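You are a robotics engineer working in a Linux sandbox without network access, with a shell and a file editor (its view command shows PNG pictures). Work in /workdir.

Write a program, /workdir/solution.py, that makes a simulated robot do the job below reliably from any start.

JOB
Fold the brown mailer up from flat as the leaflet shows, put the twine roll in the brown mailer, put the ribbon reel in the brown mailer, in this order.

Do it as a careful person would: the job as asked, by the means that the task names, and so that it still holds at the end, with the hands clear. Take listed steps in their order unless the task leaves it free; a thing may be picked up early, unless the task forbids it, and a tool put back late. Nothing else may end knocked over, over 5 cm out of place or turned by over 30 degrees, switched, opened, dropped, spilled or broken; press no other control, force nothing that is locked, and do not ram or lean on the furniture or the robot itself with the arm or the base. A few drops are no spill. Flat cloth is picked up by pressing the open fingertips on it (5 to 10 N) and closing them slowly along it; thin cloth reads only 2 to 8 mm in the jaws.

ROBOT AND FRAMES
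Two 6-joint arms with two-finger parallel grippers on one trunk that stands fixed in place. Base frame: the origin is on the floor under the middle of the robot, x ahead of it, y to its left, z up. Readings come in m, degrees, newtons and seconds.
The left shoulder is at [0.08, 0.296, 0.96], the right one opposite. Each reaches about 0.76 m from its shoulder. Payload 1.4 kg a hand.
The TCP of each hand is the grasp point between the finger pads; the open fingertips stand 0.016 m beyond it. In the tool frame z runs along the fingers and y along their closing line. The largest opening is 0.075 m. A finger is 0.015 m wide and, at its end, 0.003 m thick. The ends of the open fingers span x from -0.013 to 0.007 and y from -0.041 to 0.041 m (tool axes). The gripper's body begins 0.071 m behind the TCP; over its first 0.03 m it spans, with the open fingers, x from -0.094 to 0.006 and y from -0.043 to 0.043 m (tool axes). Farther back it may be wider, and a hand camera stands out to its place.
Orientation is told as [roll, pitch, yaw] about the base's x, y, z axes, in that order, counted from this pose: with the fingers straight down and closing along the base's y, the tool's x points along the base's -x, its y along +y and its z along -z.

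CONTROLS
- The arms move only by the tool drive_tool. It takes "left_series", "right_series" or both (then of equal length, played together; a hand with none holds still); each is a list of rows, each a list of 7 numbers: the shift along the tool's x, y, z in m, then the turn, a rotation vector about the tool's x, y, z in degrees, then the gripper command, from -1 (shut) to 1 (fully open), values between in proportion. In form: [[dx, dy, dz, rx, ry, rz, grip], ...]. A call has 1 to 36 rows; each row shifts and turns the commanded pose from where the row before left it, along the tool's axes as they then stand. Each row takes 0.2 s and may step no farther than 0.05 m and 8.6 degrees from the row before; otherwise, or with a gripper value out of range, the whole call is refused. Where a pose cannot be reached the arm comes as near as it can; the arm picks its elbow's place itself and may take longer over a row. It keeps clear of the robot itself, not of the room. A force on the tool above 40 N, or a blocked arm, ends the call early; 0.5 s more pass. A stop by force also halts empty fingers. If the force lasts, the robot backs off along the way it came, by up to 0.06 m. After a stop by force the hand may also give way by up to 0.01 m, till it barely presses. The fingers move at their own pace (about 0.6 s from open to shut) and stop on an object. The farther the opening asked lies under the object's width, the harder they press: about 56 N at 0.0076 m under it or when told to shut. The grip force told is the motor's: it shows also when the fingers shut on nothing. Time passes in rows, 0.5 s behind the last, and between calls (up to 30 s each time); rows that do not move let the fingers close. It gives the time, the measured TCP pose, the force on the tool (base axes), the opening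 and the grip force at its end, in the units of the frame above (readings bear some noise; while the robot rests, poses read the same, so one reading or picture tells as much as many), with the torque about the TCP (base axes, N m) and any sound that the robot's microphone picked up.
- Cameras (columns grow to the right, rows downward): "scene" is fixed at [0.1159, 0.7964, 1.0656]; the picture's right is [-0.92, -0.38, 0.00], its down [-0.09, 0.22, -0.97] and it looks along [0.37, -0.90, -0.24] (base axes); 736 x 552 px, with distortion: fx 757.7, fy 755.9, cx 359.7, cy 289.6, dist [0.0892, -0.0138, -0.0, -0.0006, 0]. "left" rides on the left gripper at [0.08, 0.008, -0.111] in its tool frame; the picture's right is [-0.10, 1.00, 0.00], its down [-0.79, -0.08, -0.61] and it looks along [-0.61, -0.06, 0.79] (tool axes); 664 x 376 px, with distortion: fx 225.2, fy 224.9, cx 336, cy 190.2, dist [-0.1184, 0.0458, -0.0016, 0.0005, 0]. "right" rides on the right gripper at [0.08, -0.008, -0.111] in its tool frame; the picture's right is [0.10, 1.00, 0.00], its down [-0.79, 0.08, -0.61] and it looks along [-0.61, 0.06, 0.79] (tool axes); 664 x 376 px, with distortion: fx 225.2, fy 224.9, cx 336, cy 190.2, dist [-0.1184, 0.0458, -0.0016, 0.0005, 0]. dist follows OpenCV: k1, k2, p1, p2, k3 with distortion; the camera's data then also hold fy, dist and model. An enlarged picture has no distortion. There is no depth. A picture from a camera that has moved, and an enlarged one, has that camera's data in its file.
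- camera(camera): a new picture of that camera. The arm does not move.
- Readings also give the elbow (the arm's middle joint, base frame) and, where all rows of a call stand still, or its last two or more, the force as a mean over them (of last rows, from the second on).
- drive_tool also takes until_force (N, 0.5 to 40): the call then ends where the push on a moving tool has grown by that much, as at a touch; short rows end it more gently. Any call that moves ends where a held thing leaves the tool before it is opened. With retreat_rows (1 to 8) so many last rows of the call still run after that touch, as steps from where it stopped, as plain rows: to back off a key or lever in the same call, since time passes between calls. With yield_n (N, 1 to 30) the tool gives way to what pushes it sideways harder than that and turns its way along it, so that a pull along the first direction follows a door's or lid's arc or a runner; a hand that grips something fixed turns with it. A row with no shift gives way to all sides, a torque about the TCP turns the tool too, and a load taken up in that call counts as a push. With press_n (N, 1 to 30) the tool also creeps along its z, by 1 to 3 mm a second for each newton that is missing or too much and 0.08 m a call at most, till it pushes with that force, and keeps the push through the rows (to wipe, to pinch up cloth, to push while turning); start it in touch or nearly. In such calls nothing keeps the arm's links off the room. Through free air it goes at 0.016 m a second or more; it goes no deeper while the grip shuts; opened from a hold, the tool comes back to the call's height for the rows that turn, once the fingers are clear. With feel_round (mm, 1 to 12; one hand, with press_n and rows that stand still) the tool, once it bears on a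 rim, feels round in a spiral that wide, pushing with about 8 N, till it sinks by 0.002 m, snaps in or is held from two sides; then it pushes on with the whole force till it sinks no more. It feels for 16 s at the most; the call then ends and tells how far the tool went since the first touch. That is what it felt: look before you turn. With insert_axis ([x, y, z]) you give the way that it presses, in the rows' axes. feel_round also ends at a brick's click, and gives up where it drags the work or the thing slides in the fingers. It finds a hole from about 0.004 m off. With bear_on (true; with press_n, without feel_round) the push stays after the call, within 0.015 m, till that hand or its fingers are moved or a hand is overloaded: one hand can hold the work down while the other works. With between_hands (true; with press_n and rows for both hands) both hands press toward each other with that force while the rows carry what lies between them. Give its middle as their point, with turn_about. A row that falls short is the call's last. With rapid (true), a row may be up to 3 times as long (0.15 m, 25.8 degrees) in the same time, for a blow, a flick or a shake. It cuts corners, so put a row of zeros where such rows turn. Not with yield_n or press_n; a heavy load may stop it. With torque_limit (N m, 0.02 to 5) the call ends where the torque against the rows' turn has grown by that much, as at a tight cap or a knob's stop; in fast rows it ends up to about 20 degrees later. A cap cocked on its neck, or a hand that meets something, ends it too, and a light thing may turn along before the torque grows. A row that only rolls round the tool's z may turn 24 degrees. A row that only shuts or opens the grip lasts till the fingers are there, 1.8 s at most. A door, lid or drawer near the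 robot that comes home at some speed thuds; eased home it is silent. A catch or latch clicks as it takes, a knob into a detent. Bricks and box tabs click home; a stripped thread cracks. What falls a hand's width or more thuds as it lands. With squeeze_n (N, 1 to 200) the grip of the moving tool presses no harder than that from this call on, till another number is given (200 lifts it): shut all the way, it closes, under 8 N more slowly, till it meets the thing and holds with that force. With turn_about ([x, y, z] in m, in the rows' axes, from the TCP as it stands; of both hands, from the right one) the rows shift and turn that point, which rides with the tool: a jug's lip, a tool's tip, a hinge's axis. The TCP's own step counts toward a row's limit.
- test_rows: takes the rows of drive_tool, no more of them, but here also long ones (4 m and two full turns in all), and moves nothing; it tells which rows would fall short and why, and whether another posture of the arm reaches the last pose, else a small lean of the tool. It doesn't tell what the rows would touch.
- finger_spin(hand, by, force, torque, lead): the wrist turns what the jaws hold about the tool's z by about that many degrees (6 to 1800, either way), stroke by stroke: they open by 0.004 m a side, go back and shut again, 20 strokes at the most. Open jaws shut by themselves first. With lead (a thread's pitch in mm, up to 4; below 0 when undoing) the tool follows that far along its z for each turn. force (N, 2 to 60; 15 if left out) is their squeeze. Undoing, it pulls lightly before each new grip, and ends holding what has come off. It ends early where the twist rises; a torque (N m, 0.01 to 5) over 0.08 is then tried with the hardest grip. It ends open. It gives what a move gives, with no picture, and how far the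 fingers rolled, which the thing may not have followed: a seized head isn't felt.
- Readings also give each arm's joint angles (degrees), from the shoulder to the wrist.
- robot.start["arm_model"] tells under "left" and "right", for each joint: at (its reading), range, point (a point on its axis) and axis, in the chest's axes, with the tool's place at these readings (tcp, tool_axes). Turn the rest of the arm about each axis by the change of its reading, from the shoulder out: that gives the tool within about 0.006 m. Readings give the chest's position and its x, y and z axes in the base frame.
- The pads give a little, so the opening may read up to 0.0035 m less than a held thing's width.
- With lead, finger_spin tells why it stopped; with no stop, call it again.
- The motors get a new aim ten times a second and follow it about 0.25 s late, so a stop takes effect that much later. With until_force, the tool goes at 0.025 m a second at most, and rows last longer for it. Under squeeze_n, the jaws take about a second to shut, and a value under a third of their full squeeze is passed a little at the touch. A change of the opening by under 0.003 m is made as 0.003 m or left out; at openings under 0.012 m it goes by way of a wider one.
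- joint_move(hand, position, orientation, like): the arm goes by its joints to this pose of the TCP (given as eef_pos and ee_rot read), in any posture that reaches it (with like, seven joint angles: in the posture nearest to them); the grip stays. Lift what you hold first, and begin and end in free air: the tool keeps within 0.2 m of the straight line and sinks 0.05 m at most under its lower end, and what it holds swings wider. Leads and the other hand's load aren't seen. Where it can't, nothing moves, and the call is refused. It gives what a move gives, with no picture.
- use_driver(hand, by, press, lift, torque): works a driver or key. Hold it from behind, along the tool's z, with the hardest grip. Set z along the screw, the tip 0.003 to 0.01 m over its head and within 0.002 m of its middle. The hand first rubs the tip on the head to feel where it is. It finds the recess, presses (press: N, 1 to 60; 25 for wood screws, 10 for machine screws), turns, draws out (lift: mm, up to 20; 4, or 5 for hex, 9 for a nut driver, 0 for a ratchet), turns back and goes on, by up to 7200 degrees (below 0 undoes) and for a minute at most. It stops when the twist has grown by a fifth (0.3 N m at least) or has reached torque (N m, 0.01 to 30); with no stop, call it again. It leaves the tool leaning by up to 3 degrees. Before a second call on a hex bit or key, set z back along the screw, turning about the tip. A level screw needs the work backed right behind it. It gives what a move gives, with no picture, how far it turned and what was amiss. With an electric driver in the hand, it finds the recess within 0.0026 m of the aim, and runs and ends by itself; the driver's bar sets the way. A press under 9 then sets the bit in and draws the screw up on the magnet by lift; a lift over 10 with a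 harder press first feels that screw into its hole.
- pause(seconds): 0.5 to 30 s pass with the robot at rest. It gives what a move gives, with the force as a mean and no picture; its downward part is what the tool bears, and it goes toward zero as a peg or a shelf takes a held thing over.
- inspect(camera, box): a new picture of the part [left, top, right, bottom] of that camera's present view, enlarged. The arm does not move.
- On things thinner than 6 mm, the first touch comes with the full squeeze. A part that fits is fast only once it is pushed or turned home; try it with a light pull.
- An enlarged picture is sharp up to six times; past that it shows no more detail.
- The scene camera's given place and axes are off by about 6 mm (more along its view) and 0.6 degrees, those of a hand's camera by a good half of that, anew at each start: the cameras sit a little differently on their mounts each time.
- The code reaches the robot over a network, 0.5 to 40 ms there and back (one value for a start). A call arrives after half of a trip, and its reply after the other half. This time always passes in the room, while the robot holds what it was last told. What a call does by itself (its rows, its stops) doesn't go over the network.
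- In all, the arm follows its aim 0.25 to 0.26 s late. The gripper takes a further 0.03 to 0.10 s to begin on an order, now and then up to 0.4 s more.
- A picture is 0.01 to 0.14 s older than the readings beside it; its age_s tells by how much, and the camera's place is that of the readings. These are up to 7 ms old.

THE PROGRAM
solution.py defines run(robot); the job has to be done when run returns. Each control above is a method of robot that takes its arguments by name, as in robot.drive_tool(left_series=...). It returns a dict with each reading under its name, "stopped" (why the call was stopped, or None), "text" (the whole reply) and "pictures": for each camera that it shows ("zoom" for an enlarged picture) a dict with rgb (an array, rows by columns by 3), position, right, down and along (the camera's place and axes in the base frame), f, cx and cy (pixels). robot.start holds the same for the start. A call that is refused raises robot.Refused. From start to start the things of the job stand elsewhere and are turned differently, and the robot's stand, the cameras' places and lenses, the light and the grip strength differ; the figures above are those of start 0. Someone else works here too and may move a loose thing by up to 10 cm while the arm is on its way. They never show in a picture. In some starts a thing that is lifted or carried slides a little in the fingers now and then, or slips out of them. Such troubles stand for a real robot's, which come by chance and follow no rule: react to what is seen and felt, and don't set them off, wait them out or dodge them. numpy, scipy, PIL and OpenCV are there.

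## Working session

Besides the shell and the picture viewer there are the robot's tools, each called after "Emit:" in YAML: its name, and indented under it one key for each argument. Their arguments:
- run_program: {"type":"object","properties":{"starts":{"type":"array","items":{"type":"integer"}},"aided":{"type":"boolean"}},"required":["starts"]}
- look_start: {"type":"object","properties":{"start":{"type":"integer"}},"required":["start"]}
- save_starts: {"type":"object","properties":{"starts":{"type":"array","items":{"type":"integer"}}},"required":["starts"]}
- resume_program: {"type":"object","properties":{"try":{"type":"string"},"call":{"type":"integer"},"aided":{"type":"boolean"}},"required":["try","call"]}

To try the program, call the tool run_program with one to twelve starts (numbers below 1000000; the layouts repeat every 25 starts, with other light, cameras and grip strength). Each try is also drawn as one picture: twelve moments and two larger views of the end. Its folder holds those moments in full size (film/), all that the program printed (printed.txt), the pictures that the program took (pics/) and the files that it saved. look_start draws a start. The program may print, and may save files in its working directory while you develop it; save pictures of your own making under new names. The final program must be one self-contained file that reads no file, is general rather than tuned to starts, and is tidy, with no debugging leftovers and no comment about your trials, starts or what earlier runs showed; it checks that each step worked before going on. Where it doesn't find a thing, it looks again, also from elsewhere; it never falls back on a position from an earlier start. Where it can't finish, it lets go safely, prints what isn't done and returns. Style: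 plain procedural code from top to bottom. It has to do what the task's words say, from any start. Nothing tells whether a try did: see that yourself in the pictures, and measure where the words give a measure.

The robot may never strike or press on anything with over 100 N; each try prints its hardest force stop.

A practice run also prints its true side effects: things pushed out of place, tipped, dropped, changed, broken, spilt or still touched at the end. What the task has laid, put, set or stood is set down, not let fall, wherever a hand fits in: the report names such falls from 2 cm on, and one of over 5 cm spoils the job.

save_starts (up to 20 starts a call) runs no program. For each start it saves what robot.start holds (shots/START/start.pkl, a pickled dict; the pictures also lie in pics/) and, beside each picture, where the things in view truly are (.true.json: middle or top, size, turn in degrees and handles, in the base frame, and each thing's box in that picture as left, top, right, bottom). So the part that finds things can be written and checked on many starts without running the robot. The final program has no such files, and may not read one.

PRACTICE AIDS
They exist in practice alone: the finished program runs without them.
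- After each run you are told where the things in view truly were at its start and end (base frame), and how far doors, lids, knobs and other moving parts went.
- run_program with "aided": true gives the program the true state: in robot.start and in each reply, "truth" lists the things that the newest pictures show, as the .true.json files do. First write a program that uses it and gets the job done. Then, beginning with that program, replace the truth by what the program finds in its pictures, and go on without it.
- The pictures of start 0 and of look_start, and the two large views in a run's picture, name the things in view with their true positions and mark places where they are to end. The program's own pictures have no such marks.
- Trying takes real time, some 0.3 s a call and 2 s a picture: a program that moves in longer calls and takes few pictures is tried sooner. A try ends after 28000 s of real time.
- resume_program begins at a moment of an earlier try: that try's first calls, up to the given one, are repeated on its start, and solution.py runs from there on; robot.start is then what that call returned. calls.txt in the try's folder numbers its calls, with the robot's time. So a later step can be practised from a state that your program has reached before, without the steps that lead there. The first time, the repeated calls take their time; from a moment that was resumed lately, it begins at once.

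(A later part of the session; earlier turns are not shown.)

```bash
cd /workdir; cat src/d_fold.py
```

```text
# ---------------------------------------------------------------- hands on the mailer

FLAPS = {'front': (0, -51.5, 0, 52.5), 'back': (0, 51.5, 180, 53), 'tuck': (0, 204.5, 180, 45.2),
         'right inner': (148.2, 0, 90, 51), 'left inner': (-148.2, 0, -90, 51),
         'right outer': (88.2, 0, 90, 53), 'left outer': (-88.2, 0, -90, 53), 'floor': (0, 0, 90, 0)}
TIP = (-4, 0, 16)


def frame(flap, X=None):
    """Axes on the table under a flap's crease: x along the crease, y away from the flap.
    The floor's stand under its middle, with x toward the lid."""
    R, t = X or S['X']
    u, v, turn, _ = FLAPS[flap]
    return R @ rot(z=turn), t + R @ A(u, v, 0) / 1000


def tool_pose(F, place, R, tip=TIP):
    R = F[0] @ R
    return F[1] + (F[0] @ A(*place) - R @ A(*tip)) / 1000, R


def aim(h, F, place, R, tip=TIP, opening=None, push=None):
    """The waypoint that brings a point of the hand to a place in the frame F (both in mm)."""
    p, R = tool_pose(F, place, R, tip)
    if not S.get('quiet') and inverse(h, p, R)[1] < 0: print('  !! reach', h, np.round(inverse(h, p, R)[0]), np.round(p, 2))  # DEV
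    force = None if push is None else F[0] @ A(*push)
    return (*command(h, p, R, force, p + R @ A(*tip) / 1000), opening)


def tip_place(h, F, tip=TIP):
    p, R = true_pose(h)
    return F[0].T @ ((p - F[1]) * 1000 + R @ A(*tip))


def toe(lean):
    """The lowest point along the fingertip's width."""
    return np.interp(lean, (-6, 6), (-10, 1))


def margin(h, F, poses):
    return min(inverse(h, *tool_pose(F, place, R))[1] for place, R in poses)


def natural(h, F, places, tilt):
    """The tool's axes with this tilt in which these places are easiest to reach."""
    options = [(stance(0, tilt, lean, flip), lean) for lean in (0, 10, 20) for flip in (False, True)]
    return max(options, key=lambda o: min(margin(h, F, [(place, o[0]) for place in places]), 10) - o[1] / 10)[0]


def hover(h, flap, place, R, *guesses, height=0.86):
    """Look at the mailer from above a flap, and follow it if it has moved."""
    for _ in range(3):
        approach(h, aim(h, frame(flap), place, R, opening=75), height)
        if observe(h, *guesses) < 0.012:
            break


def pin(h, *way):
    """Bear down at the first waypoint until unpin, which leaves by the others."""
    S['pins'][h] = way
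    bear_down({h: way[0]})


def unpin(h):
    way = S['pins'].pop(h)
    go(h, *way[1:-1], step=0.012, still=1)
    go(h, way[-1], step=0.02)
    rep('unpin')  # DEV
    retire(h)


def hold(h, F, place, R, press=20):
    """Pin the mailer's floor with the closed fingertips."""
    x, y = place
    off = aim(h, F, A(x, y, 3) - R[:, 2] * 75 / -R[2, 2], R, opening=0)
    approach(h, off)
    go(h, aim(h, F, (x, y, 12), R), step=0.02, still=1)
    go(h, aim(h, F, (x, y, 3), R, push=(0, 0, -3)), step=0.004)
    pin(h, aim(h, F, (x, y, 3), R, push=(0, 0, -press)), aim(h, F, (x, y, 3), R), aim(h, F, (x, y, 10), R), off)
    rep('hold', h, F)  # DEV


# ---------------------------------------------------------------- starting a crease, moving the mailer

def crack_point(h, flap, grasp, z, tilt, opening, press=0.):
    """The waypoint that sets the inner finger on the card behind a crease, the outer one being at the flap's edge."""
    along, lean, flip = grasp
    return aim(h, frame(flap), (along, 70.5 - FLAPS[flap][3], z), stance(0, tilt, lean, flip),
               (toe(lean), (1 - 2 * flip) * (opening / 2 + 1.5), 16), push=(0, 0, -press))


def crack(h, flap, grasp, press, squeeze):
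    """One finger pins the card behind a crease while the other squeezes the flap's edge up."""
    def point(*args):
        return crack_point(h, flap, grasp, *args)

    go(h, point(45, 3.5, 75), point(12, 3.5, 75), still=1)
    go(h, point(3, 3.5, 75, 3), step=0.004)
    bear_down({h: point(3, 3.5, 75, press)})
    rep('  press', h, frame(flap), (toe(grasp[1]), (1 - 2 * grasp[2]) * 39, 16))  # DEV
    set_grip(h, 0, squeeze_n=squeeze, still=1)
    w = width(h)
    if w > 40:
        go(h, *[point(3, -t, w - 0.1 * t, press) for t in np.linspace(-3.5, 29, 8)[1:]], step=0.05)
        rep(f'  top {w:.1f} {width(h):.1f}', h, frame(flap), (toe(grasp[1]), (1 - 2 * grasp[2]) * w / 2, 16))  # DEV
        go(h, point(3, -29, w - 3, 6)[:2] + (75,), still=1)
    go(h, point(40, -10, 75)[:2] + (75,), point(80, 0, 75))
    rep(f'cracked {w:.1f}')  # DEV


def grasps(*places):
    """Ways to stand over a flap: the place along its crease, the lean and which way round."""
    return [(along, lean, flip) for along in places for lean in (0, 12, 25) for flip in (0, 1)]


FRONT_GRASPS = grasps(-30, 30, -60, 60)


def choose_crack(h, flap, options):
    """The grasp with which the flap is easiest to crack."""
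    def ease(grasp):
        poses = (100, 0, 75), (3, 3.5, 75, 20), (3, -29, 55, 20)
        spare = min(inverse(h, *crack_point(h, flap, grasp, *pose)[:2])[1] for pose in poses)
        return min(spare, 12) + spare / 20 - grasp[1] / 5 - abs(grasp[0]) / 60

    S['quiet'] = 1  # DEV
    print('ajar', flap, max(options, key=ease), round(max(map(ease, options))))  # DEV
    best = max(options, key=ease)
    S['quiet'] = 0  # DEV
    return best


def set_ajar(h, flap, grasp, wanted):
    """Crack a flap's crease until the flap stays up by this angle."""
    for attempt in range(6):
        hover(h, flap, (grasp[0], -20, 85), stance(0, 0, *grasp[1:]))
        angle = adopt(flap)
        if angle > wanted - 2 * max(attempt - 2, 0):
            return
        if attempt < 5:
            crack(h, flap, grasp, *((20, 15) if attempt < 2 else (24, 18)))
            S['folds'][flap] = max(angle, 0) + 9
    raise Stuck(f'the {flap} flap does not come up')


def on_table(place):
    return np.eye(3), A(*place[:2], TABLE)


def route(X, goal, steps=8):
    """Poses from one place to another, drawn back where the blank would brush the leaflet."""
    gap, turn, way = distance_to(S['leaflet']), wrap(yaw_of(goal) - yaw_of(X)), []
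    for share in np.linspace(0, 1, steps + 1)[1:]:
        x, y, _ = X[1] + share * (goal[1] - X[1])
        for back in np.arange(0, 0.05, 0.004):
            pose = flat_pose(x - back, y, yaw_of(X) + share * turn)
            if gap[cell(np.vstack(footprint(pose, S['folds'])))].min() > 0.015:
                break
        way.append(pose)
    return way


def at_station(goal):
    return np.linalg.norm(S['X'][1] - goal[1]) < 0.025 and abs(wrap(yaw_of(S['X']) - yaw_of(goal))) < 6


def under(X, spot):
    return on_table(X[1] + X[0] @ spot)


def plan_slide(way):
    """How many steps of the way both hands can slide the blank, and each one's spot on it and its axes for that."""
    plans = []
    for line in range(-40, 41, 10):
        poses = [X for X in [S['X']] + way if abs(line + wrap(yaw_of(X) - yaw_of(S['X']))) < 42]
        choice = {}
        for h in HANDS:
            spot, options = A(0, 0.015, 0) - SIDE[h] * 0.095 * S['X'][0].T @ A(-sin(line), cos(line), 0), []
            for tilt, lean in ((0, 0), (5, 12), (10, 25), (20, 35), (28, 42)):
                R, count = stance(0, SIDE[h] * tilt, lean), 0
                while count < len(poses) and margin(h, under(poses[count], spot), [((0, 0, z), R) for z in (85, -40)]) > 6:
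                    count += 1
                options.append((count - lean / 30, count, (spot, R)))
            choice[h] = max(options, key=lambda option: option[0])
        merits, counts, _ = zip(*choice.values())
        plans.append((min(merits) + sum(merits) / 100 - abs(line) / 100, min(counts) - 1, {h: choice[h][2] for h in HANDS}))
    return max(plans, key=lambda plan: plan[0])[1:]


def slide(goal, press=12):
    """Press the fingertips of both hands on the flat blank and slide it toward a pose."""
    steps, spots = plan_slide(route(S['X'], goal))
    print('slide', steps, [(np.round(spot[:2] * 1000), np.round(R[:, 2], 2)) for spot, R in spots.values()])  # DEV
    if steps < 1:
        raise Stuck('the mailer is out of reach')

    def tips(X):
        return {h: under(X, spots[h][0])[1] for h in HANDS}

    def bear(stops, z, force=0., opening=0, **options):
        """Through stops, each with both tips' places and the places that they are drawn toward."""
        return drive({h: [aim(h, on_table(at[h]), (0, 0, z), spots[h][1], opening=opening,
                              push=force * (0.45 * unit(toward[h] - at[h]) - A(0, 0, 1))) for at, toward in stops]
                      for h in HANDS}, **options)

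    for h in HANDS:
        approach(h, aim(h, under(S['X'], spots[h][0]), (0, 0, 85), spots[h][1], opening=75), 0.825)
    if observe('left' if S['X'][1][1] > 0 else 'right') > 0.02:
        return [retire(h) for h in HANDS]
    way = [tips(X) for X in [S['X']] + route(S['X'], goal, 24)]
    ahead = way[1:] + [{h: 2 * way[-1][h] - way[-2][h] for h in HANDS}]
    stops = list(zip(way, ahead))[:3 * steps + 1]
    bear([(way[0], way[0])], 12, step=0.02, still=1)
    bear([(way[0], way[0])], 3, 3, step=0.005)
    for force in (0.6 * press, press):
        bear([(way[0], way[0])], 3, force, step=0.012, still=1)
    rep('  pressed', 'left', on_table(way[0]['left'])); rep('  ', 'right', on_table(way[0]['right']))  # DEV
    bear(stops[:1], 3, press, step=0.012)
    bear(stops[1:], 3, press, step=0.05, still=3)
    rep('  slid', 'left', on_table(stops[-1][0]['left'])); rep('  ', 'right', on_table(stops[-1][0]['right']))  # DEV
    now = {h: A(*tip_place(h, on_table((0, 0)))[:2] / 1000, TABLE) for h in HANDS}
    across, before = now['left'] - now['right'], way[0]['left'] - way[0]['right']
    R = rot(z=np.degrees(np.arctan2(across[1], across[0]) - np.arctan2(before[1], before[0]))) @ S['X'][0]
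    S['X'] = R, (now['left'] + now['right']) / 2 - R @ A(0, 0.015, 0)
    bear([(now, now)], 3, press, step=0.012)
    bear([(now, now)], 10, step=0.012)
    bear([(now, now)], 85, opening=75)
    rep('  lifted')  # DEV
    observe('left' if S['X'][1][1] > 0 else 'right')


def slide_to(goal):
    for _ in range(8):
        if at_station(goal):
            return
        slide(goal)
    raise Stuck('the mailer could not be slid to where both hands reach it')


def pinch(h, along, lean, flip):
    """Close the fingers on the front wall as it stands, which brings it upright. Gives the tips' height on it."""
    F, length, angle = frame('front'), FLAPS['front'][3], S['folds']['front']
    depth = min(26, length * sin(angle) - 1.5)
    z, edge = 1.5 + length * sin(angle) - depth, -length * cos(angle)
    face = edge + depth * cos(angle) / sin(angle)
    R, tip, gap = stance(0, 0, lean, flip), (toe(lean), 0, 16), min(abs(face - edge) + 30, 75)

    def point(y, z, opening, **more):
        return aim(h, F, (along, y, z), R, tip, opening, **more)

    middle, height = (edge + face) / 2, length + 1.5 - depth
    go(h, point(middle, 80, gap), point(middle, z + 10, gap), still=1)
    go(h, point(middle, z, gap, push=(0, 0, -2 * (z < 5))), step=0.005, still=1)
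    rep('  around', h, F, tip)  # DEV
    for opening in np.arange(gap - 10, 11.9, -5):
        a = max(min(angle, 180 - angle), np.degrees(np.arctan2(depth + 3, opening)))
        y = middle if a <= angle or angle > 90 else opening / 2 - length * cos(a)
        step = point(y, 1.5 + length * sin(a) - depth, opening, push=(0, 0, -2 * (angle < 60)))
        go(h, step, step=0.008, squeeze_n=30)
    go(h, *[step[:2] + (0,)] * 2, point(0, height, 0, push=(0, 0, -1.5)), step=0.008, still=1)
    set_grip(h, 0, squeeze_n=200, still=1)
    rep(f'pinched {width(h):.1f}', h, F, tip)  # DEV
    return height


def drag(h, grasp, way):
    """Pinch the front wall and draw the mailer through these poses."""
    along, lean, flip = grasp
    R, tip, before = stance(0, 0, lean, flip), (toe(lean), 0, 16), S['folds']['front']
    height = pinch(h, *grasp)
    if 1 < width(h) < 5:
        go(h, *[aim(h, frame('front', X), (along, 0, height), R, tip, push=(0, 0, -1.5)) for X in way],
           step=0.012, turn=4, still=2)
        S['X'] = min(way, key=lambda X: np.linalg.norm(tip_place(h, frame('front', X), tip)[:2] - (along, 0))
                     + np.linalg.norm(rotvec((X[0] @ R).T @ true_pose(h)[1])))
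        S['folds']['front'] = max(before, 45)
        rep(f'dragged {width(h):.1f}', h, frame('front'))  # DEV
    F, rest = frame('front'), S['folds']['front']
    y = -(height + 52) / 2 * cos(rest)
    go(h, aim(h, F, (along, y, max(12, height * sin(rest))), R, tip, 50), step=0.012, still=1)
    go(h, aim(h, F, (along, y, 85), R, tip))
    rep('let go')  # DEV
    hover(h, 'front', (along, -20, 85), R)
    adopt('front')


def choose_grasp(hands, way):
    """The hand and its grasp on the front wall that take the mailer farthest along the way, and how far that is."""
    options = []
    for h in hands:
        for grasp in FRONT_GRASPS:
            along, lean, flip = grasp
            R, spare = stance(0, 0, lean, flip), []
            for X in [S['X']] + way:
                spare.append(margin(h, frame('front', X), [((along, -25, 110), R), ((along, -25, 0), R)]))
                if spare[-1] < 4:
                    spare.pop()
                    break
            if spare:
                options.append((4 * len(spare) + min(*spare, 15) - lean / 5 - abs(along) / 15, h, grasp, len(spare) - 1))
    if not options:
        raise Stuck('the front wall is out of reach')
    return max(options)[1:]


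def move_mailer(hands, goal):
    """Draw the mailer to a pose by its front wall, in as many grasps as it takes."""
    for _ in range(6):
        h, grasp, steps = choose_grasp(hands, route(S['X'], goal))
        print('grasp', h, grasp, steps)  # DEV
        retire(OTHER[h])
        planned = S['X']
        hover(h, 'front', (grasp[0], -20, 85), stance(0, 0, *grasp[1:]))
        if np.linalg.norm(S['X'][1] - planned[1]) < 0.02:
            drag(h, grasp, route(S['X'], goal)[:max(steps, 1)])
        if at_station(goal) and S['folds']['front'] > 30:
            return retire(h)
    raise Stuck('the mailer could not be moved to where both hands reach it')


# ---------------------------------------------------------------- the front and back walls

def wall_point(h, F, along, R, angle, force=1., radius=40):
    """The waypoint of a fingertip that pushes a wall up from outside."""
    normal = A(0, sin(angle), cos(angle))
    place = A(along, -radius * cos(angle), 1.5 + radius * sin(angle)) - 3 * normal
    return aim(h, F, place, R, push=normal * force * (0.033 * angle + 0.8) * 40 / radius)


def overfold(h, flap, along, R, start):
    """Bend a wall well past upright, hold it there and let it come back slowly."""
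    F = frame(flap)
    go(h, *[wall_point(h, F, along, R, a) for a in (*np.arange(start, 135, 15), 140)],
       wall_point(h, F, along, R, 142, 1.5), step=0.008)
    rep('  over', h, F)  # DEV
    wait(25)
    go(h, *[wall_point(h, F, along, R, a, max(0, (a - 90) / 60)) for a in range(135, 60, -10)], step=0.008)
    go(h, aim(h, F, (along, -70, 60), R))
    rep('raised', h, F)  # DEV


def slip_under(h, F, flap, along, edge, R):
    """Run the closed fingertips along the table, in under the raised edge of a flap."""
    z = np.clip(0.4 * FLAPS[flap][3] * sin(S['folds'][flap]), 4, 8)
    approach(h, aim(h, F, (along, edge - 27, 40), R, opening=0))
    go(h, aim(h, F, (along, edge - 17, z + 8), R), still=1)
    go(h, aim(h, F, (along, edge - 14, z), R), step=0.004)
    go(h, aim(h, F, (along, edge + 10, z + 1), R), step=0.01)
    rep('  under', h, F)  # DEV


def raise_front(h):
    for _ in range(3):
        along = -26 * np.sign(frame('front')[0][0, 0])
        set_ajar(h, 'front', choose_crack(h, 'front', grasps(along, 2 * along)), 15)
        F, angle = frame('front'), S['folds']['front']
        retire(h)
        hold(OTHER[h], F, (along, 65), natural(OTHER[h], F, [(along, 65, 3), (along, 110, 120)], -35))
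        R = natural(h, F, [(along, -80, 50), (along, 30, 25)], 48)
        slip_under(h, F, 'front', along, -52.5, R)
        overfold(h, 'front', along, R, max(angle, 25))
        unpin(OTHER[h])
        S['folds']['front'] = 80
        hover(h, 'front', (along, -90, 85), natural(h, F, [(along, -90, 120)], 0), {'front': angle})
        if adopt('front') > 66:
            return retire(h)
    raise Stuck('the front wall does not stay up')


def raise_back(h):
    """Slide a fingertip under the tuck flap, swing the lid up with the back wall, and bend that past upright.
    The tip draws outward as it lifts: pushed toward the crease, the lid would bend instead of the wall."""
    for _ in range(3):
        before = dict(S['folds'])
        if before.get('back', 0) < 25:
            set_ajar(h, 'tuck', choose_crack(h, 'tuck', grasps(0, -20, 20)), 14)
        F = frame('back')
        hold(OTHER[h], F, (0, 54), natural(OTHER[h], F, [(0, 54, 3), (0, 100, 120)], -32))
        R = natural(h, F, [(0, -225, 40), (0, -200, 150), (0, 25, 170), (0, 35, 30)], 55)
        slip_under(h, F, 'tuck', 0, -198, R)
        go(h, aim(h, F, (0, -172, 20), R), aim(h, F, (0, -157, 30), R), step=0.01)
        rep('  low', h, F)  # DEV
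        for angle, radius in ((22, 163), (36, 168), (52, 171), (68, 171), (84, 169), (98, 166), (92, 135), (88, 95),
                              (90, 50)):
            go(h, wall_point(h, F, 0, R, angle, 1, radius), step=0.015)
            rep(f'  swing {angle} {radius}', h, F)  # DEV
        overfold(h, 'back', 0, R, 100)
        go(h, aim(h, F, (0, -200, 90), R))
        retire(h)
        unpin(OTHER[h])
        S['folds'].update(back=76, lid=-8)
        hover(OTHER[h], 'front', (0, -60, 100), natural(OTHER[h], frame('front'), [(0, -60, 120)], 0),
              {'back': 50}, {'back': before.get('back', 0), 'lid': 0}, {'back': 3, 'lid': 85})
        if adopt('back', 'lid', 'tuck') > 60:
            return
        retire(OTHER[h])
        if S['folds']['lid'] > 40:
            break
    raise Stuck('the back wall does not stay up')
```

```bash
cd /workdir; cat src/b_vis.py; cat src/c_cal.py
```

```text
# ---------------------------------------------------------------- the blank

THICK = 0.003


def make_blank():
    """Panels in mm: u along the box, v toward the lid. Each has its parent, hinge and outline."""
    ear = [(85, 54.4), (127.6, 54.6), (131.3, 58.5), (131.3, 86.5), (106.6, 100.5), (85, 102.2)]
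    wing = [(77, 107), (83.9, 108.2), (91.4, 111.7), (99.5, 118.5), (107.6, 128.1), (120.1, 148.7),
            (120, 180.8), (77, 196.6)]
    outer = [(88.2, -51.5), (94, -52.7), (141.3, -52.7), (141.3, 52.7), (94, 52.7), (88.2, 51.5)]
    top = [(141.3, -48.8), (148.2, -48.4), (148.2, 48.4), (141.3, 48.8)]
    inner = [(148.2, -48.4), (197.8, -45.6), (197.8, -10), (200.6, -8), (200.6, 8), (197.8, 10),
             (197.8, 45.6), (148.2, 48.4)]

    def both(half):
        return half + [(-u, v) for u, v in half[::-1] if u]

    parts = {
        'base': (None, (0, 0), (1, 0), both([(88.2, -51.5), (88.2, 51.5)])),
        'front': ('base', (0, -51.5), (-1, 0),
                  both([(0, -93.2), (5.5, -94.6), (9.6, -98.6), (10.9, -104), (85, -104), (85, -51.5)])),
        'back': ('base', (0, 51.5), (1, 0), both([(84.8, 51.5), (84.8, 104.5)])),
        'lid': ('back', (0, 104.5), (1, 0), both([(77, 104.5), (77, 204.5)])),
        'tuck': ('lid', (0, 204.5), (1, 0),
                 both([(72, 204.5), (72, 228), (70.6, 236.1), (65.8, 243.4), (58.6, 248), (50.6, 249.7)]))}
    for h, s in SIDE.items():
        for name, parent, hinge, shape in (
                ('front ear', 'front', 85, [(u, -v) for u, v in ear]), ('back ear', 'back', 85, ear),
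                ('wing', 'lid', 77, wing), ('outer', 'base', 88.2, outer),
                ('top', h + ' outer', 141.3, top), ('inner', h + ' top', 148.2, inner)):
            parts[h + ' ' + name] = parent, (s * hinge, 0), (0, -s), [(s * u, v) for u, v in shape]
    blank = {}
    for name, (parent, point, axis, shape) in parts.items():
        shape = np.array(shape, float)
        if cv2.contourArea(shape.astype(np.float32), True) < 0:
            shape = shape[::-1]
        loops = [shape]
        if name == 'base':
            loops += [A([-1, 1], [1, 1], [1, -1], [-1, -1]) * [2.35, 10.85] + [u, 0] for u in (-81.2, 81.2)]
        loops = [np.c_[loop / 1000, np.full(len(loop), THICK / 2)] for loop in loops]
        points, tangents = [], []
        for loop in loops:
            for a, b in zip(loop, np.roll(loop, -1, 0)):
                n = max(1, round(np.linalg.norm(b - a) / 0.004))
                points += [a + (b - a) * (i + 0.5) / n for i in range(n)]
                tangents += [unit(b - a)] * n
        blank[name] = dict(parent=parent, point=A(*point, THICK * 500) / 1000, axis=A(*axis, 0), loops=loops,
                           points=np.array(points), tangents=np.array(tangents),
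                           chain=blank[parent]['chain'] + [name] if parent else [])
    return blank


BLANK = make_blank()


def panels(X, folds):
    """The pose of every panel, from the base's pose and the folds in degrees."""
    T = {'base': X}
    for name, p in BLANK.items():
        if p['parent']:
            R, t = T[p['parent']]
            Q = rot(*(p['axis'] * folds.get(name, 0.)))
            T[name] = R @ Q, t + R @ (p['point'] - Q @ p['point'])
    return T


# ---------------------------------------------------------------- pictures

def camera_pose(pic):
    return np.stack([pic['right'], pic['down'], pic['along']], 1), np.array(pic['position'])


def corrected(pic, offset, mount):
    """Where the camera of a picture stood, given the arm's joint offsets and the mount's error."""
    R, t = pic['told']
    if pic['camera'] in HANDS:
        q, (p, Q), _ = pic['arms'][pic['camera']]
        p1, Q1 = shifted(pic['camera'], q, (p, Q), offset)
        R, t = Q1 @ Q.T @ R, p1 + Q1 @ Q.T @ (t - p)
    return R @ rot(*mount[3:]), t + R @ mount[:3] / 1000


def place_camera(pic):
    R, pic['position'] = corrected(pic, S['offset'].get(pic['camera']), S['mount'][pic['camera']])
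    pic['right'], pic['down'], pic['along'] = R.T
    return pic


def project(pic, P):
    P = np.atleast_2d(P) - pic['position']
    z = P @ pic['along']
    x, y = P @ pic['right'] / z, P @ pic['down'] / z
    k1, k2, p1, p2 = pic.get('dist', np.zeros(5))[:4]
    r2 = x * x + y * y
    g = 1 + k1 * r2 + k2 * r2 * r2
    x, y = x * g + 2 * p1 * x * y + p2 * (r2 + 2 * x * x), y * g + p1 * (r2 + 2 * y * y) + 2 * p2 * x * y
    return np.stack([pic['f'] * x + pic['cx'], pic.get('fy', pic['f']) * y + pic['cy']], 1)


def in_view(pic, P, margin=0):
    d = np.atleast_2d(P) - pic['position']
    z, q, size = d @ pic['along'], project(pic, P), A(*pic['rgb'].shape[1::-1])
    return ((z > 0.02) & (np.linalg.norm(d, axis=1) < 2.4 * z)
            & np.all((q > margin) & (q < size - 1 - margin), 1))


def sample(image, q):
    q = np.asarray(q, np.float32)
    grid = q.reshape(q.shape[0], -1, 2)
    return cv2.remap(image, grid[..., 0], grid[..., 1], cv2.INTER_LINEAR,
                     borderMode=cv2.BORDER_REPLICATE).reshape(q.shape[:-1])


def pixels(pic, P):
    """Fixed-point pixels for drawing; what lies beside or behind the camera goes far out of the picture."""
    d = P - pic['position']
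    z = d @ pic['along']
    ahead = np.linalg.norm(d - z[:, None] * pic['along'], axis=1) / 2.3 + 1e-3
    return np.round(project(pic, P + np.maximum(ahead - z, 0)[:, None] * pic['along']) * 8).astype(np.int32)


def hand_parts(opening):
    """The hand as convex lumps, in the tool's axes."""
    def block(xs, ys, zs):
        return [(x, y, z) for x in xs for y in ys for z in zs]

    parts = [block((-96, 8), (-48, 48), (-60, -84)), block((-78, -10), (-34, 34), (-84, -200)),
             block((-20, 90), (-6, 6), (-112, -128))]
    for s in (-1, 1):
        levels = [block(xs, (s * opening / 2, s * (opening / 2 + thick)), (z,)) for xs, thick, z in (
            ((-10, 1), 3, 16), ((-33, 4), 14, -15), ((-50, 5), 20, -26), ((-92, 7), 30, -41), ((-92, 7), 30, -60))]
        parts += [a + b for a, b in zip(levels, levels[1:])]
    return [np.array(part, float) / 1000 for part in parts]


def robot_mask(pic):
    """Where the robot may hide the table."""
    mask = np.zeros(pic['rgb'].shape[:2], np.uint8)
    cube = A(*[(x, y, z) for x in (-1, 1) for y in (-1, 1) for z in (-1, 1)])
    for h, (q, pose, opening) in pic['arms'].items():
        p, R = shifted(h, q, pose, S['offset'][h])
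        parts = [part @ R.T + p for part in hand_parts(opening)]
        if h == pic['camera']:
            parts = parts[:2] + parts[3:]
        else:
            points = forward(h, q + S['offset'][h])[2]
            parts += [np.r_[a + 0.032 * cube, b + 0.032 * cube] for a, b in zip(points[1:], points[2:])]
            parts.append((A(0.09, 0, -0.12) + 0.018 * cube) @ R.T + p)
        for part in parts:
            if ((part - pic['position']) @ pic['along']).max() > 0.01:
                cv2.fillConvexPoly(mask, cv2.convexHull(pixels(pic, part)), 1, shift=3)
    spare = int(min(pic['f'] * (0.03 if pic['camera'] in HANDS else 0.006), 30))
    return cv2.dilate(mask, np.ones((2 * spare + 1,) * 2)).astype(np.float32)


def read_colours(pic):
    image = cv2.GaussianBlur(pic['rgb'].astype(np.float32), (0, 0), 0.8)
    L, cast = np.log(image + 3), np.float32(S['cast'].get(pic['camera'], (0, 0)))
    pic['red'], pic['yellow'] = L[..., 0] - L[..., 1] - cast[0], L[..., 1] - L[..., 2] - cast[1]
    pic['light'] = image.mean(2)
    pic['warm'] = pic['red'] + pic['yellow']
    pic['card'] = np.clip((pic['warm'] + 0.02) / 0.38, 0, 1) * np.clip((0.45 - pic['red']) / 0.18, 0, 1)


def develop(pic, camera):
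    pic = {k: np.array(v) if isinstance(v, list) else v for k, v in pic.items()}
    pic.update(camera=camera, told=camera_pose(pic), arms={h: (joints(h), reading(h), width(h)) for h in HANDS})
    place_camera(pic)
    read_colours(pic)
    pic['robot'] = robot_mask(pic)
    return pic


def wait(seconds):
    S['last'] = S['robot'].pause(seconds=seconds)


def look(camera):
    """A picture, taken once the camera's arm has come to rest."""
    for _ in range(4 if camera in HANDS else 0):
        before = reading(camera)[0]
        wait(0.5)
        if np.linalg.norm(reading(camera)[0] - before) < 0.0005:
            break
    reply = S['robot'].camera(camera=camera)
    S['truth'] = reply.get('truth')  # DEV
    return develop(reply['pictures'][camera], camera)


# ---------------------------------------------------------------- fitting the mailer to pictures

def silhouette(pic, T):
    mask = np.zeros(pic['rgb'].shape[:2], np.uint8)
    for name, (R, t) in T.items():
        loops = [(a[:, None] + (np.roll(a, -1, 0) - a)[:, None] * np.arange(4)[:, None] / 4).reshape(-1, 3)
                 for a in BLANK[name]['loops']]
        for face in (-THICK / 2, THICK / 2):
            cv2.fillPoly(mask, [pixels(pic, (a + A(0, 0, face)) @ R.T + t) for a in loops], 1, shift=3)
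    return mask.astype(np.float32)


def find_edges(pic, T, reach):
    """Points of the model's outline, with the card's edge found near each, its normal and its panel."""
    P = np.vstack([BLANK[n]['points'] @ R.T + t for n, (R, t) in T.items()])
    along = np.vstack([BLANK[n]['tangents'] @ R.T for n, (R, t) in T.items()])
    face = np.vstack([np.tile(R[:, 2], (len(BLANK[n]['points']), 1)) for n, (R, t) in T.items()])
    names = np.concatenate([[n] * len(BLANK[n]['points']) for n in T])
    outward = unit(np.cross(along, P - pic['position']))
    outward *= np.sign(np.sum(outward * np.cross(along, face), 1))[:, None]
    P = P + face * np.sign(np.sum(outward * face, 1))[:, None] * THICK / 2
    ok = in_view(pic, P, 4)
    q = np.where(ok[:, None], project(pic, P), 0)
    t = unit(project(pic, P + 1e-4 * along) - q)
    n = project(pic, P + 1e-4 * outward) - q
    n = unit(n - t * np.sum(n * t, 1)[:, None])
    mask = silhouette(pic, T)
    ok &= (sample(mask, q + 2.5 * n) < 0.3) & (sample(mask, q + 4 * n) < 0.3) & (sample(mask, q - 2 * n) > 0.5)
    P, q, n, t, names = P[ok], q[ok], n[ok], t[ok], names[ok]
    if not len(P):
        return P, q, n, names, names
    due = names[sample(pic['robot'], q) < 0.5]
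    k = 8
    s = np.arange(-reach - k / 2, reach + k / 2 + 0.1, 0.5)
    line = q[:, None] + s[:, None] * n[:, None]
    profile = sum(sample(pic['card'], line + j * t[:, None]) for j in (-1.5, 0, 1.5)) / 3
    total, i = np.cumsum(np.c_[np.zeros(len(P)), profile], 1), np.arange(k, len(s) - k)
    drop = ((total[:, i] - total[:, i - k]) - (total[:, i + k + 1] - total[:, i + 1])) / k
    drop[:, :] *= sample(pic['robot'], line[:, i]) < 0.5
    best = i[np.argmax(drop * (1 - 0.3 * (s[i] / reach) ** 2), 1)]
    window = profile[np.arange(len(P))[:, None], best[:, None] + np.arange(-k, k + 1)]
    high, low = window[:, :3].mean(1), window[:, -3:].mean(1)
    part = np.clip((window - low[:, None]) / np.maximum(high - low, 0.05)[:, None], 0, 1)
    edge = q + (s[best] + 0.5 * (part.sum(1) - k - 0.5))[:, None] * n
    ok = (drop[np.arange(len(P)), best - k] > 0.35) & (high > 0.55)
    ok &= np.all((edge > 4) & (edge < A(*mask.shape[::-1]) - 5), 1)
    return P[ok], edge[ok], n[ok], names[ok], due


def fit(pics, X, folds, loose, spread, reaches=(24, 24, 16, 10, 6, 4, 3, 3)):
    """Fit the pose and the loose folds ({name: degrees of doubt}) to the card's outline.
    spread is the doubt about the pose: three shifts in mm and three turns in degrees."""
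    folds, names = dict(folds), list(loose)
    prior = np.r_[A(*spread[:3]) / 1000, np.radians([*spread[3:], *loose.values()])] ** -2.
    moved = np.zeros(len(prior))
    for reach in reaches:
        T, rows, gaps, found, due = panels(X, folds), [], [], [], []
        for pic in pics:
            scale = max(1, pic['f'] / 400)
            P, edge, n, panel, wanted = find_edges(pic, T, int(np.ceil(reach * scale ** (1 if reach > 4 else 0.5))))
            q = project(pic, P)
            G = np.stack([np.sum((project(pic, P + 1e-5 * d) - q) * n, 1) / 1e-5 for d in np.eye(3)], 1)
            J = np.c_[G, np.cross(P - X[1], G), np.zeros((len(P), len(names)))]
            for j, name in enumerate(names):
                R, t = T[name]
                arm = np.cross(R @ BLANK[name]['axis'], P - R @ BLANK[name]['point'] - t)
                J[:, 6 + j] = np.sum(arm * G, 1) * np.isin(panel, [c for c in BLANK if name in BLANK[c]['chain']])
            rows.append(J / scale)
            gaps.append(np.sum((edge - q) * n, 1) / scale)
            found.append(panel)
            due.append(wanted)
        J, gap, noise, d = np.vstack(rows), np.concatenate(gaps), max(0.6, reach / 6), np.zeros(len(prior))
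        for k in range(8):
            w = (1 + ((gap - J @ d) / (noise * (3 if k < 2 else 1))) ** 2) ** (-1. if k < 5 else -2.) / (3 * noise) ** 2
            H = J.T @ (J * w[:, None]) + np.diag(prior)
            d = np.linalg.solve(H, J.T @ (w * gap) - moved * prior)
        moved += d
        X = rot(*np.degrees(d[3:6])) @ X[0], X[1] + d[:3]
        for j, name in enumerate(names):
            folds[name] = folds.get(name, 0.) + np.degrees(d[6 + j])
    found, due, cov = np.concatenate(found)[np.abs(gap - J @ d) < 1.5], np.concatenate(due), np.linalg.inv(H)
    return dict(X=X, folds=folds, cov=cov, hits=len(found), share=len(found) / max(len(due), 1),
                doubt={name: np.degrees(cov[6 + j, 6 + j] ** 0.5) for j, name in enumerate(names)},
                found={name: int(np.sum(found == name)) for name in BLANK},
                due={name: int(np.sum(due == name)) for name in BLANK})


CELL = 0.004
GRID = np.stack(np.meshgrid(np.arange(0.1, 0.9, CELL), np.arange(-0.6, 0.7, CELL), indexing='ij'), 2)


def from_above(pic, layer, height):
    """A layer of the picture as it lies on a level plane, and which cells are in plain view."""
    P = np.c_[GRID.reshape(-1, 2), np.full(GRID[..., 0].size, TABLE + height)]
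    q = project(pic, P).reshape(GRID.shape)
    return sample(layer, q), in_view(pic, P, 2).reshape(GRID.shape[:2]) & (sample(pic['robot'], q) < 0.5)


def search_flat(pic, yaws):
    """Likely poses of the flat blank anywhere on the table, the best first."""
    card, seen = from_above(pic, 2 * pic['card'] - 1, THICK)
    card, found = np.pad(np.where(seen, card, 0).astype(np.float32), 70), []
    for yaw in yaws:
        shape = np.zeros((141, 141), np.uint8)
        for p in BLANK.values():
            corners = (p['loops'][0] @ rot(z=yaw).T)[:, 1::-1] / CELL + 70
            cv2.fillPoly(shape, [np.round(corners * 8).astype(np.int32)], 1, shift=3)
        pattern = 2 * shape.astype(np.float32) - cv2.dilate(shape, np.ones((11, 11)))
        score = cv2.matchTemplate(card, pattern, cv2.TM_CCORR)
        peak = np.unravel_index(np.argmax(score), score.shape)
        found.append((score[peak], yaw, peak))
    found.sort(reverse=True)
    return [flat_pose(*GRID[peak], yaw) for i, (_, yaw, peak) in enumerate(found)
            if all(abs(wrap(yaw - better[1])) > 6 for better in found[:i])][:4]


def learn_cast(pic, T):
    """The camera's colour cast, from the known colour of the card."""
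    card = (cv2.erode(silhouette(pic, T), np.ones((9, 9))) > 0) & (pic['robot'] < 0.5)
    if pic['camera'] not in S['cast'] and card.sum() > 2000:
        S['cast'][pic['camera']] = np.median(pic['red'][card]) - 0.16, np.median(pic['yellow'][card]) - 0.27


# ---------------------------------------------------------------- calibration on the flat blank

VIEWS = ((0, 0, 0), (0, -22, 12), (0, 20, 25), (0, 48, 0), (30, 40, 10), (50, 15, 0), (90, -10, 0), (90, -25, 20),
         (80, 0, 25), (45, -10, 20), (0, -5, 28), (-35, 15, 10))
FREE = (20, 20, 20, 5, 5, 5)


def view_pose(h, target, R, distance=0.26):
    """A pose with these axes from which the hand's camera sees the target, fingers well above the table."""
    sight = R @ A(-0.35, 0, 0.94)
    p = target - distance * sight - R @ A(0.08, 0, -0.111)
    lowest = min((part @ R.T + p)[:, 2].min() for part in hand_parts(0))
    return p + sight / sight[2] * max(0, TABLE + 0.085 - lowest), R


def sight_flat(pic, near=None):
    """The flat blank's pose as this picture alone tells it."""
    yaws = range(0, 360, 4) if near is None else yaw_of(near) + np.arange(-12, 13, 4)
    for X in search_flat(pic, yaws) + ([] if near is None else [near]):
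        F = fit([pic], X, {}, {}, FREE)
        if F['hits'] > 90 and F['share'] > 0.75:
            learn_cast(pic, panels(F['X'], {}))
            return F
    return None


def find_flat():
    """The flat blank's pose to within a few centimetres."""
    for h in (None, 'right', 'left'):
        if h:
            approach(h, (*view_pose(h, A(0.48, 0, TABLE), DOWN, 0.33), 0))
        F = sight_flat(look(h or 'scene'))
        if h:
            retire(h)
        if F:
            return flat_pose(*F['X'][1][:2], yaw_of(F['X']))
    return None


def solve_errors(views, X):
    """Joint offsets, camera mounts and the blank's pose that best explain all views of it."""
    weights = [np.linalg.inv(np.linalg.cholesky(F['cov'] + play(pic, F))) for pic, F in views]

    def unpack(x):
        return (dict(left=x[0:6], right=x[6:12]), dict(left=x[12:18], right=x[18:24], scene=x[24:30]),
                flat_pose(X[1][0] + x[30] / 1000, X[1][1] + x[31] / 1000, yaw_of(X) + x[32]))

    def misfit(x):
        offset, mount, (R, t) = unpack(x)
        out = []
        for (pic, F), weight in zip(views, weights):
            Rc, tc = corrected(pic, offset.get(pic['camera']), mount[pic['camera']])
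            Rp, tp = camera_pose(pic)
            Q = Rp @ Rc.T
            out.append(weight @ np.r_[tp + Q @ (t - tc) - F['X'][1], np.radians(rotvec(Q @ R @ F['X'][0].T))])
        prior = np.r_[[0.7, 0.7, 1.5, 2.5, 2.5, 2.5] * 2, [3.5, 3.5, 5, 0.4, 0.4, 0.4] * 2, 6, 6, 10, 0.7, 0.7, 0.7,
                      50, 50, 10]
        return np.r_[np.concatenate(out), x / prior]

    solution = least_squares(misfit, np.zeros(33), loss='soft_l1', f_scale=2.5)
    S['offset'], S['mount'], S['X'] = unpack(solution.x)
    return np.sqrt(np.mean(solution.fun[:-33].reshape(-1, 6) ** 2, 1))


def play(pic, F):
    """How much a camera's place wavers from view to view, as a doubt about what it sees."""
    d = F['X'][1] - pic['position']
    lever = np.eye(6)
    lever[:3, 3:] = np.cross(np.eye(3), d).T
    return lever @ np.diag(np.r_[[0.0008] * 3, np.radians([0.12] * 3)] ** 2) @ lever.T


def calibrate():
    """Learn the errors of arms and cameras from many views of the flat blank. False if it moved meanwhile."""
    X = find_flat()
    if X is None:
        return False
    first = look('scene')
    views = [(first, sight_flat(first, X))]
    target = np.clip(X[1] + X[0] @ A(0, 0.05, 0), [0.42, -0.08, 0], [0.5, 0.08, 1])
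    for h in HANDS:
        s = SIDE[h]
        for az, tilt, lean in VIEWS:
            poses = [view_pose(h, target - k * A(0.02, 0.02 * s, 0), stance(s * az, s * tilt, lean)) for k in range(5)]
            poses = [pose for pose in poses if inverse(h, *pose)[1] > 8]
            if poses and go(h, *swing(h, *poses[0], 0), step=0.045):
                pic = look(h)
                views.append((pic, sight_flat(pic, X)))
        retire(h)
    last = look('scene')
    views.append((last, sight_flat(last, X)))
    if views[0][1] and views[-1][1]:
        before, after = (project(last, BLANK['base']['points'] @ F['X'][0].T + F['X'][1]) for _, F in (views[0], views[-1]))
        if np.linalg.norm(after - before, axis=1).mean() > 2.5:
            return False
    views = [view for view in views if view[1]]
    if len(views) < 10:
        return False
    misfit = solve_errors(views, X)
    print('misfit', np.round(np.sort(misfit)[-4:], 1), len(views))  # DEV
    return all(sum(pic['camera'] == h and m < 3 for (pic, F), m in zip(views, misfit)) >= 5 for h in HANDS)
```

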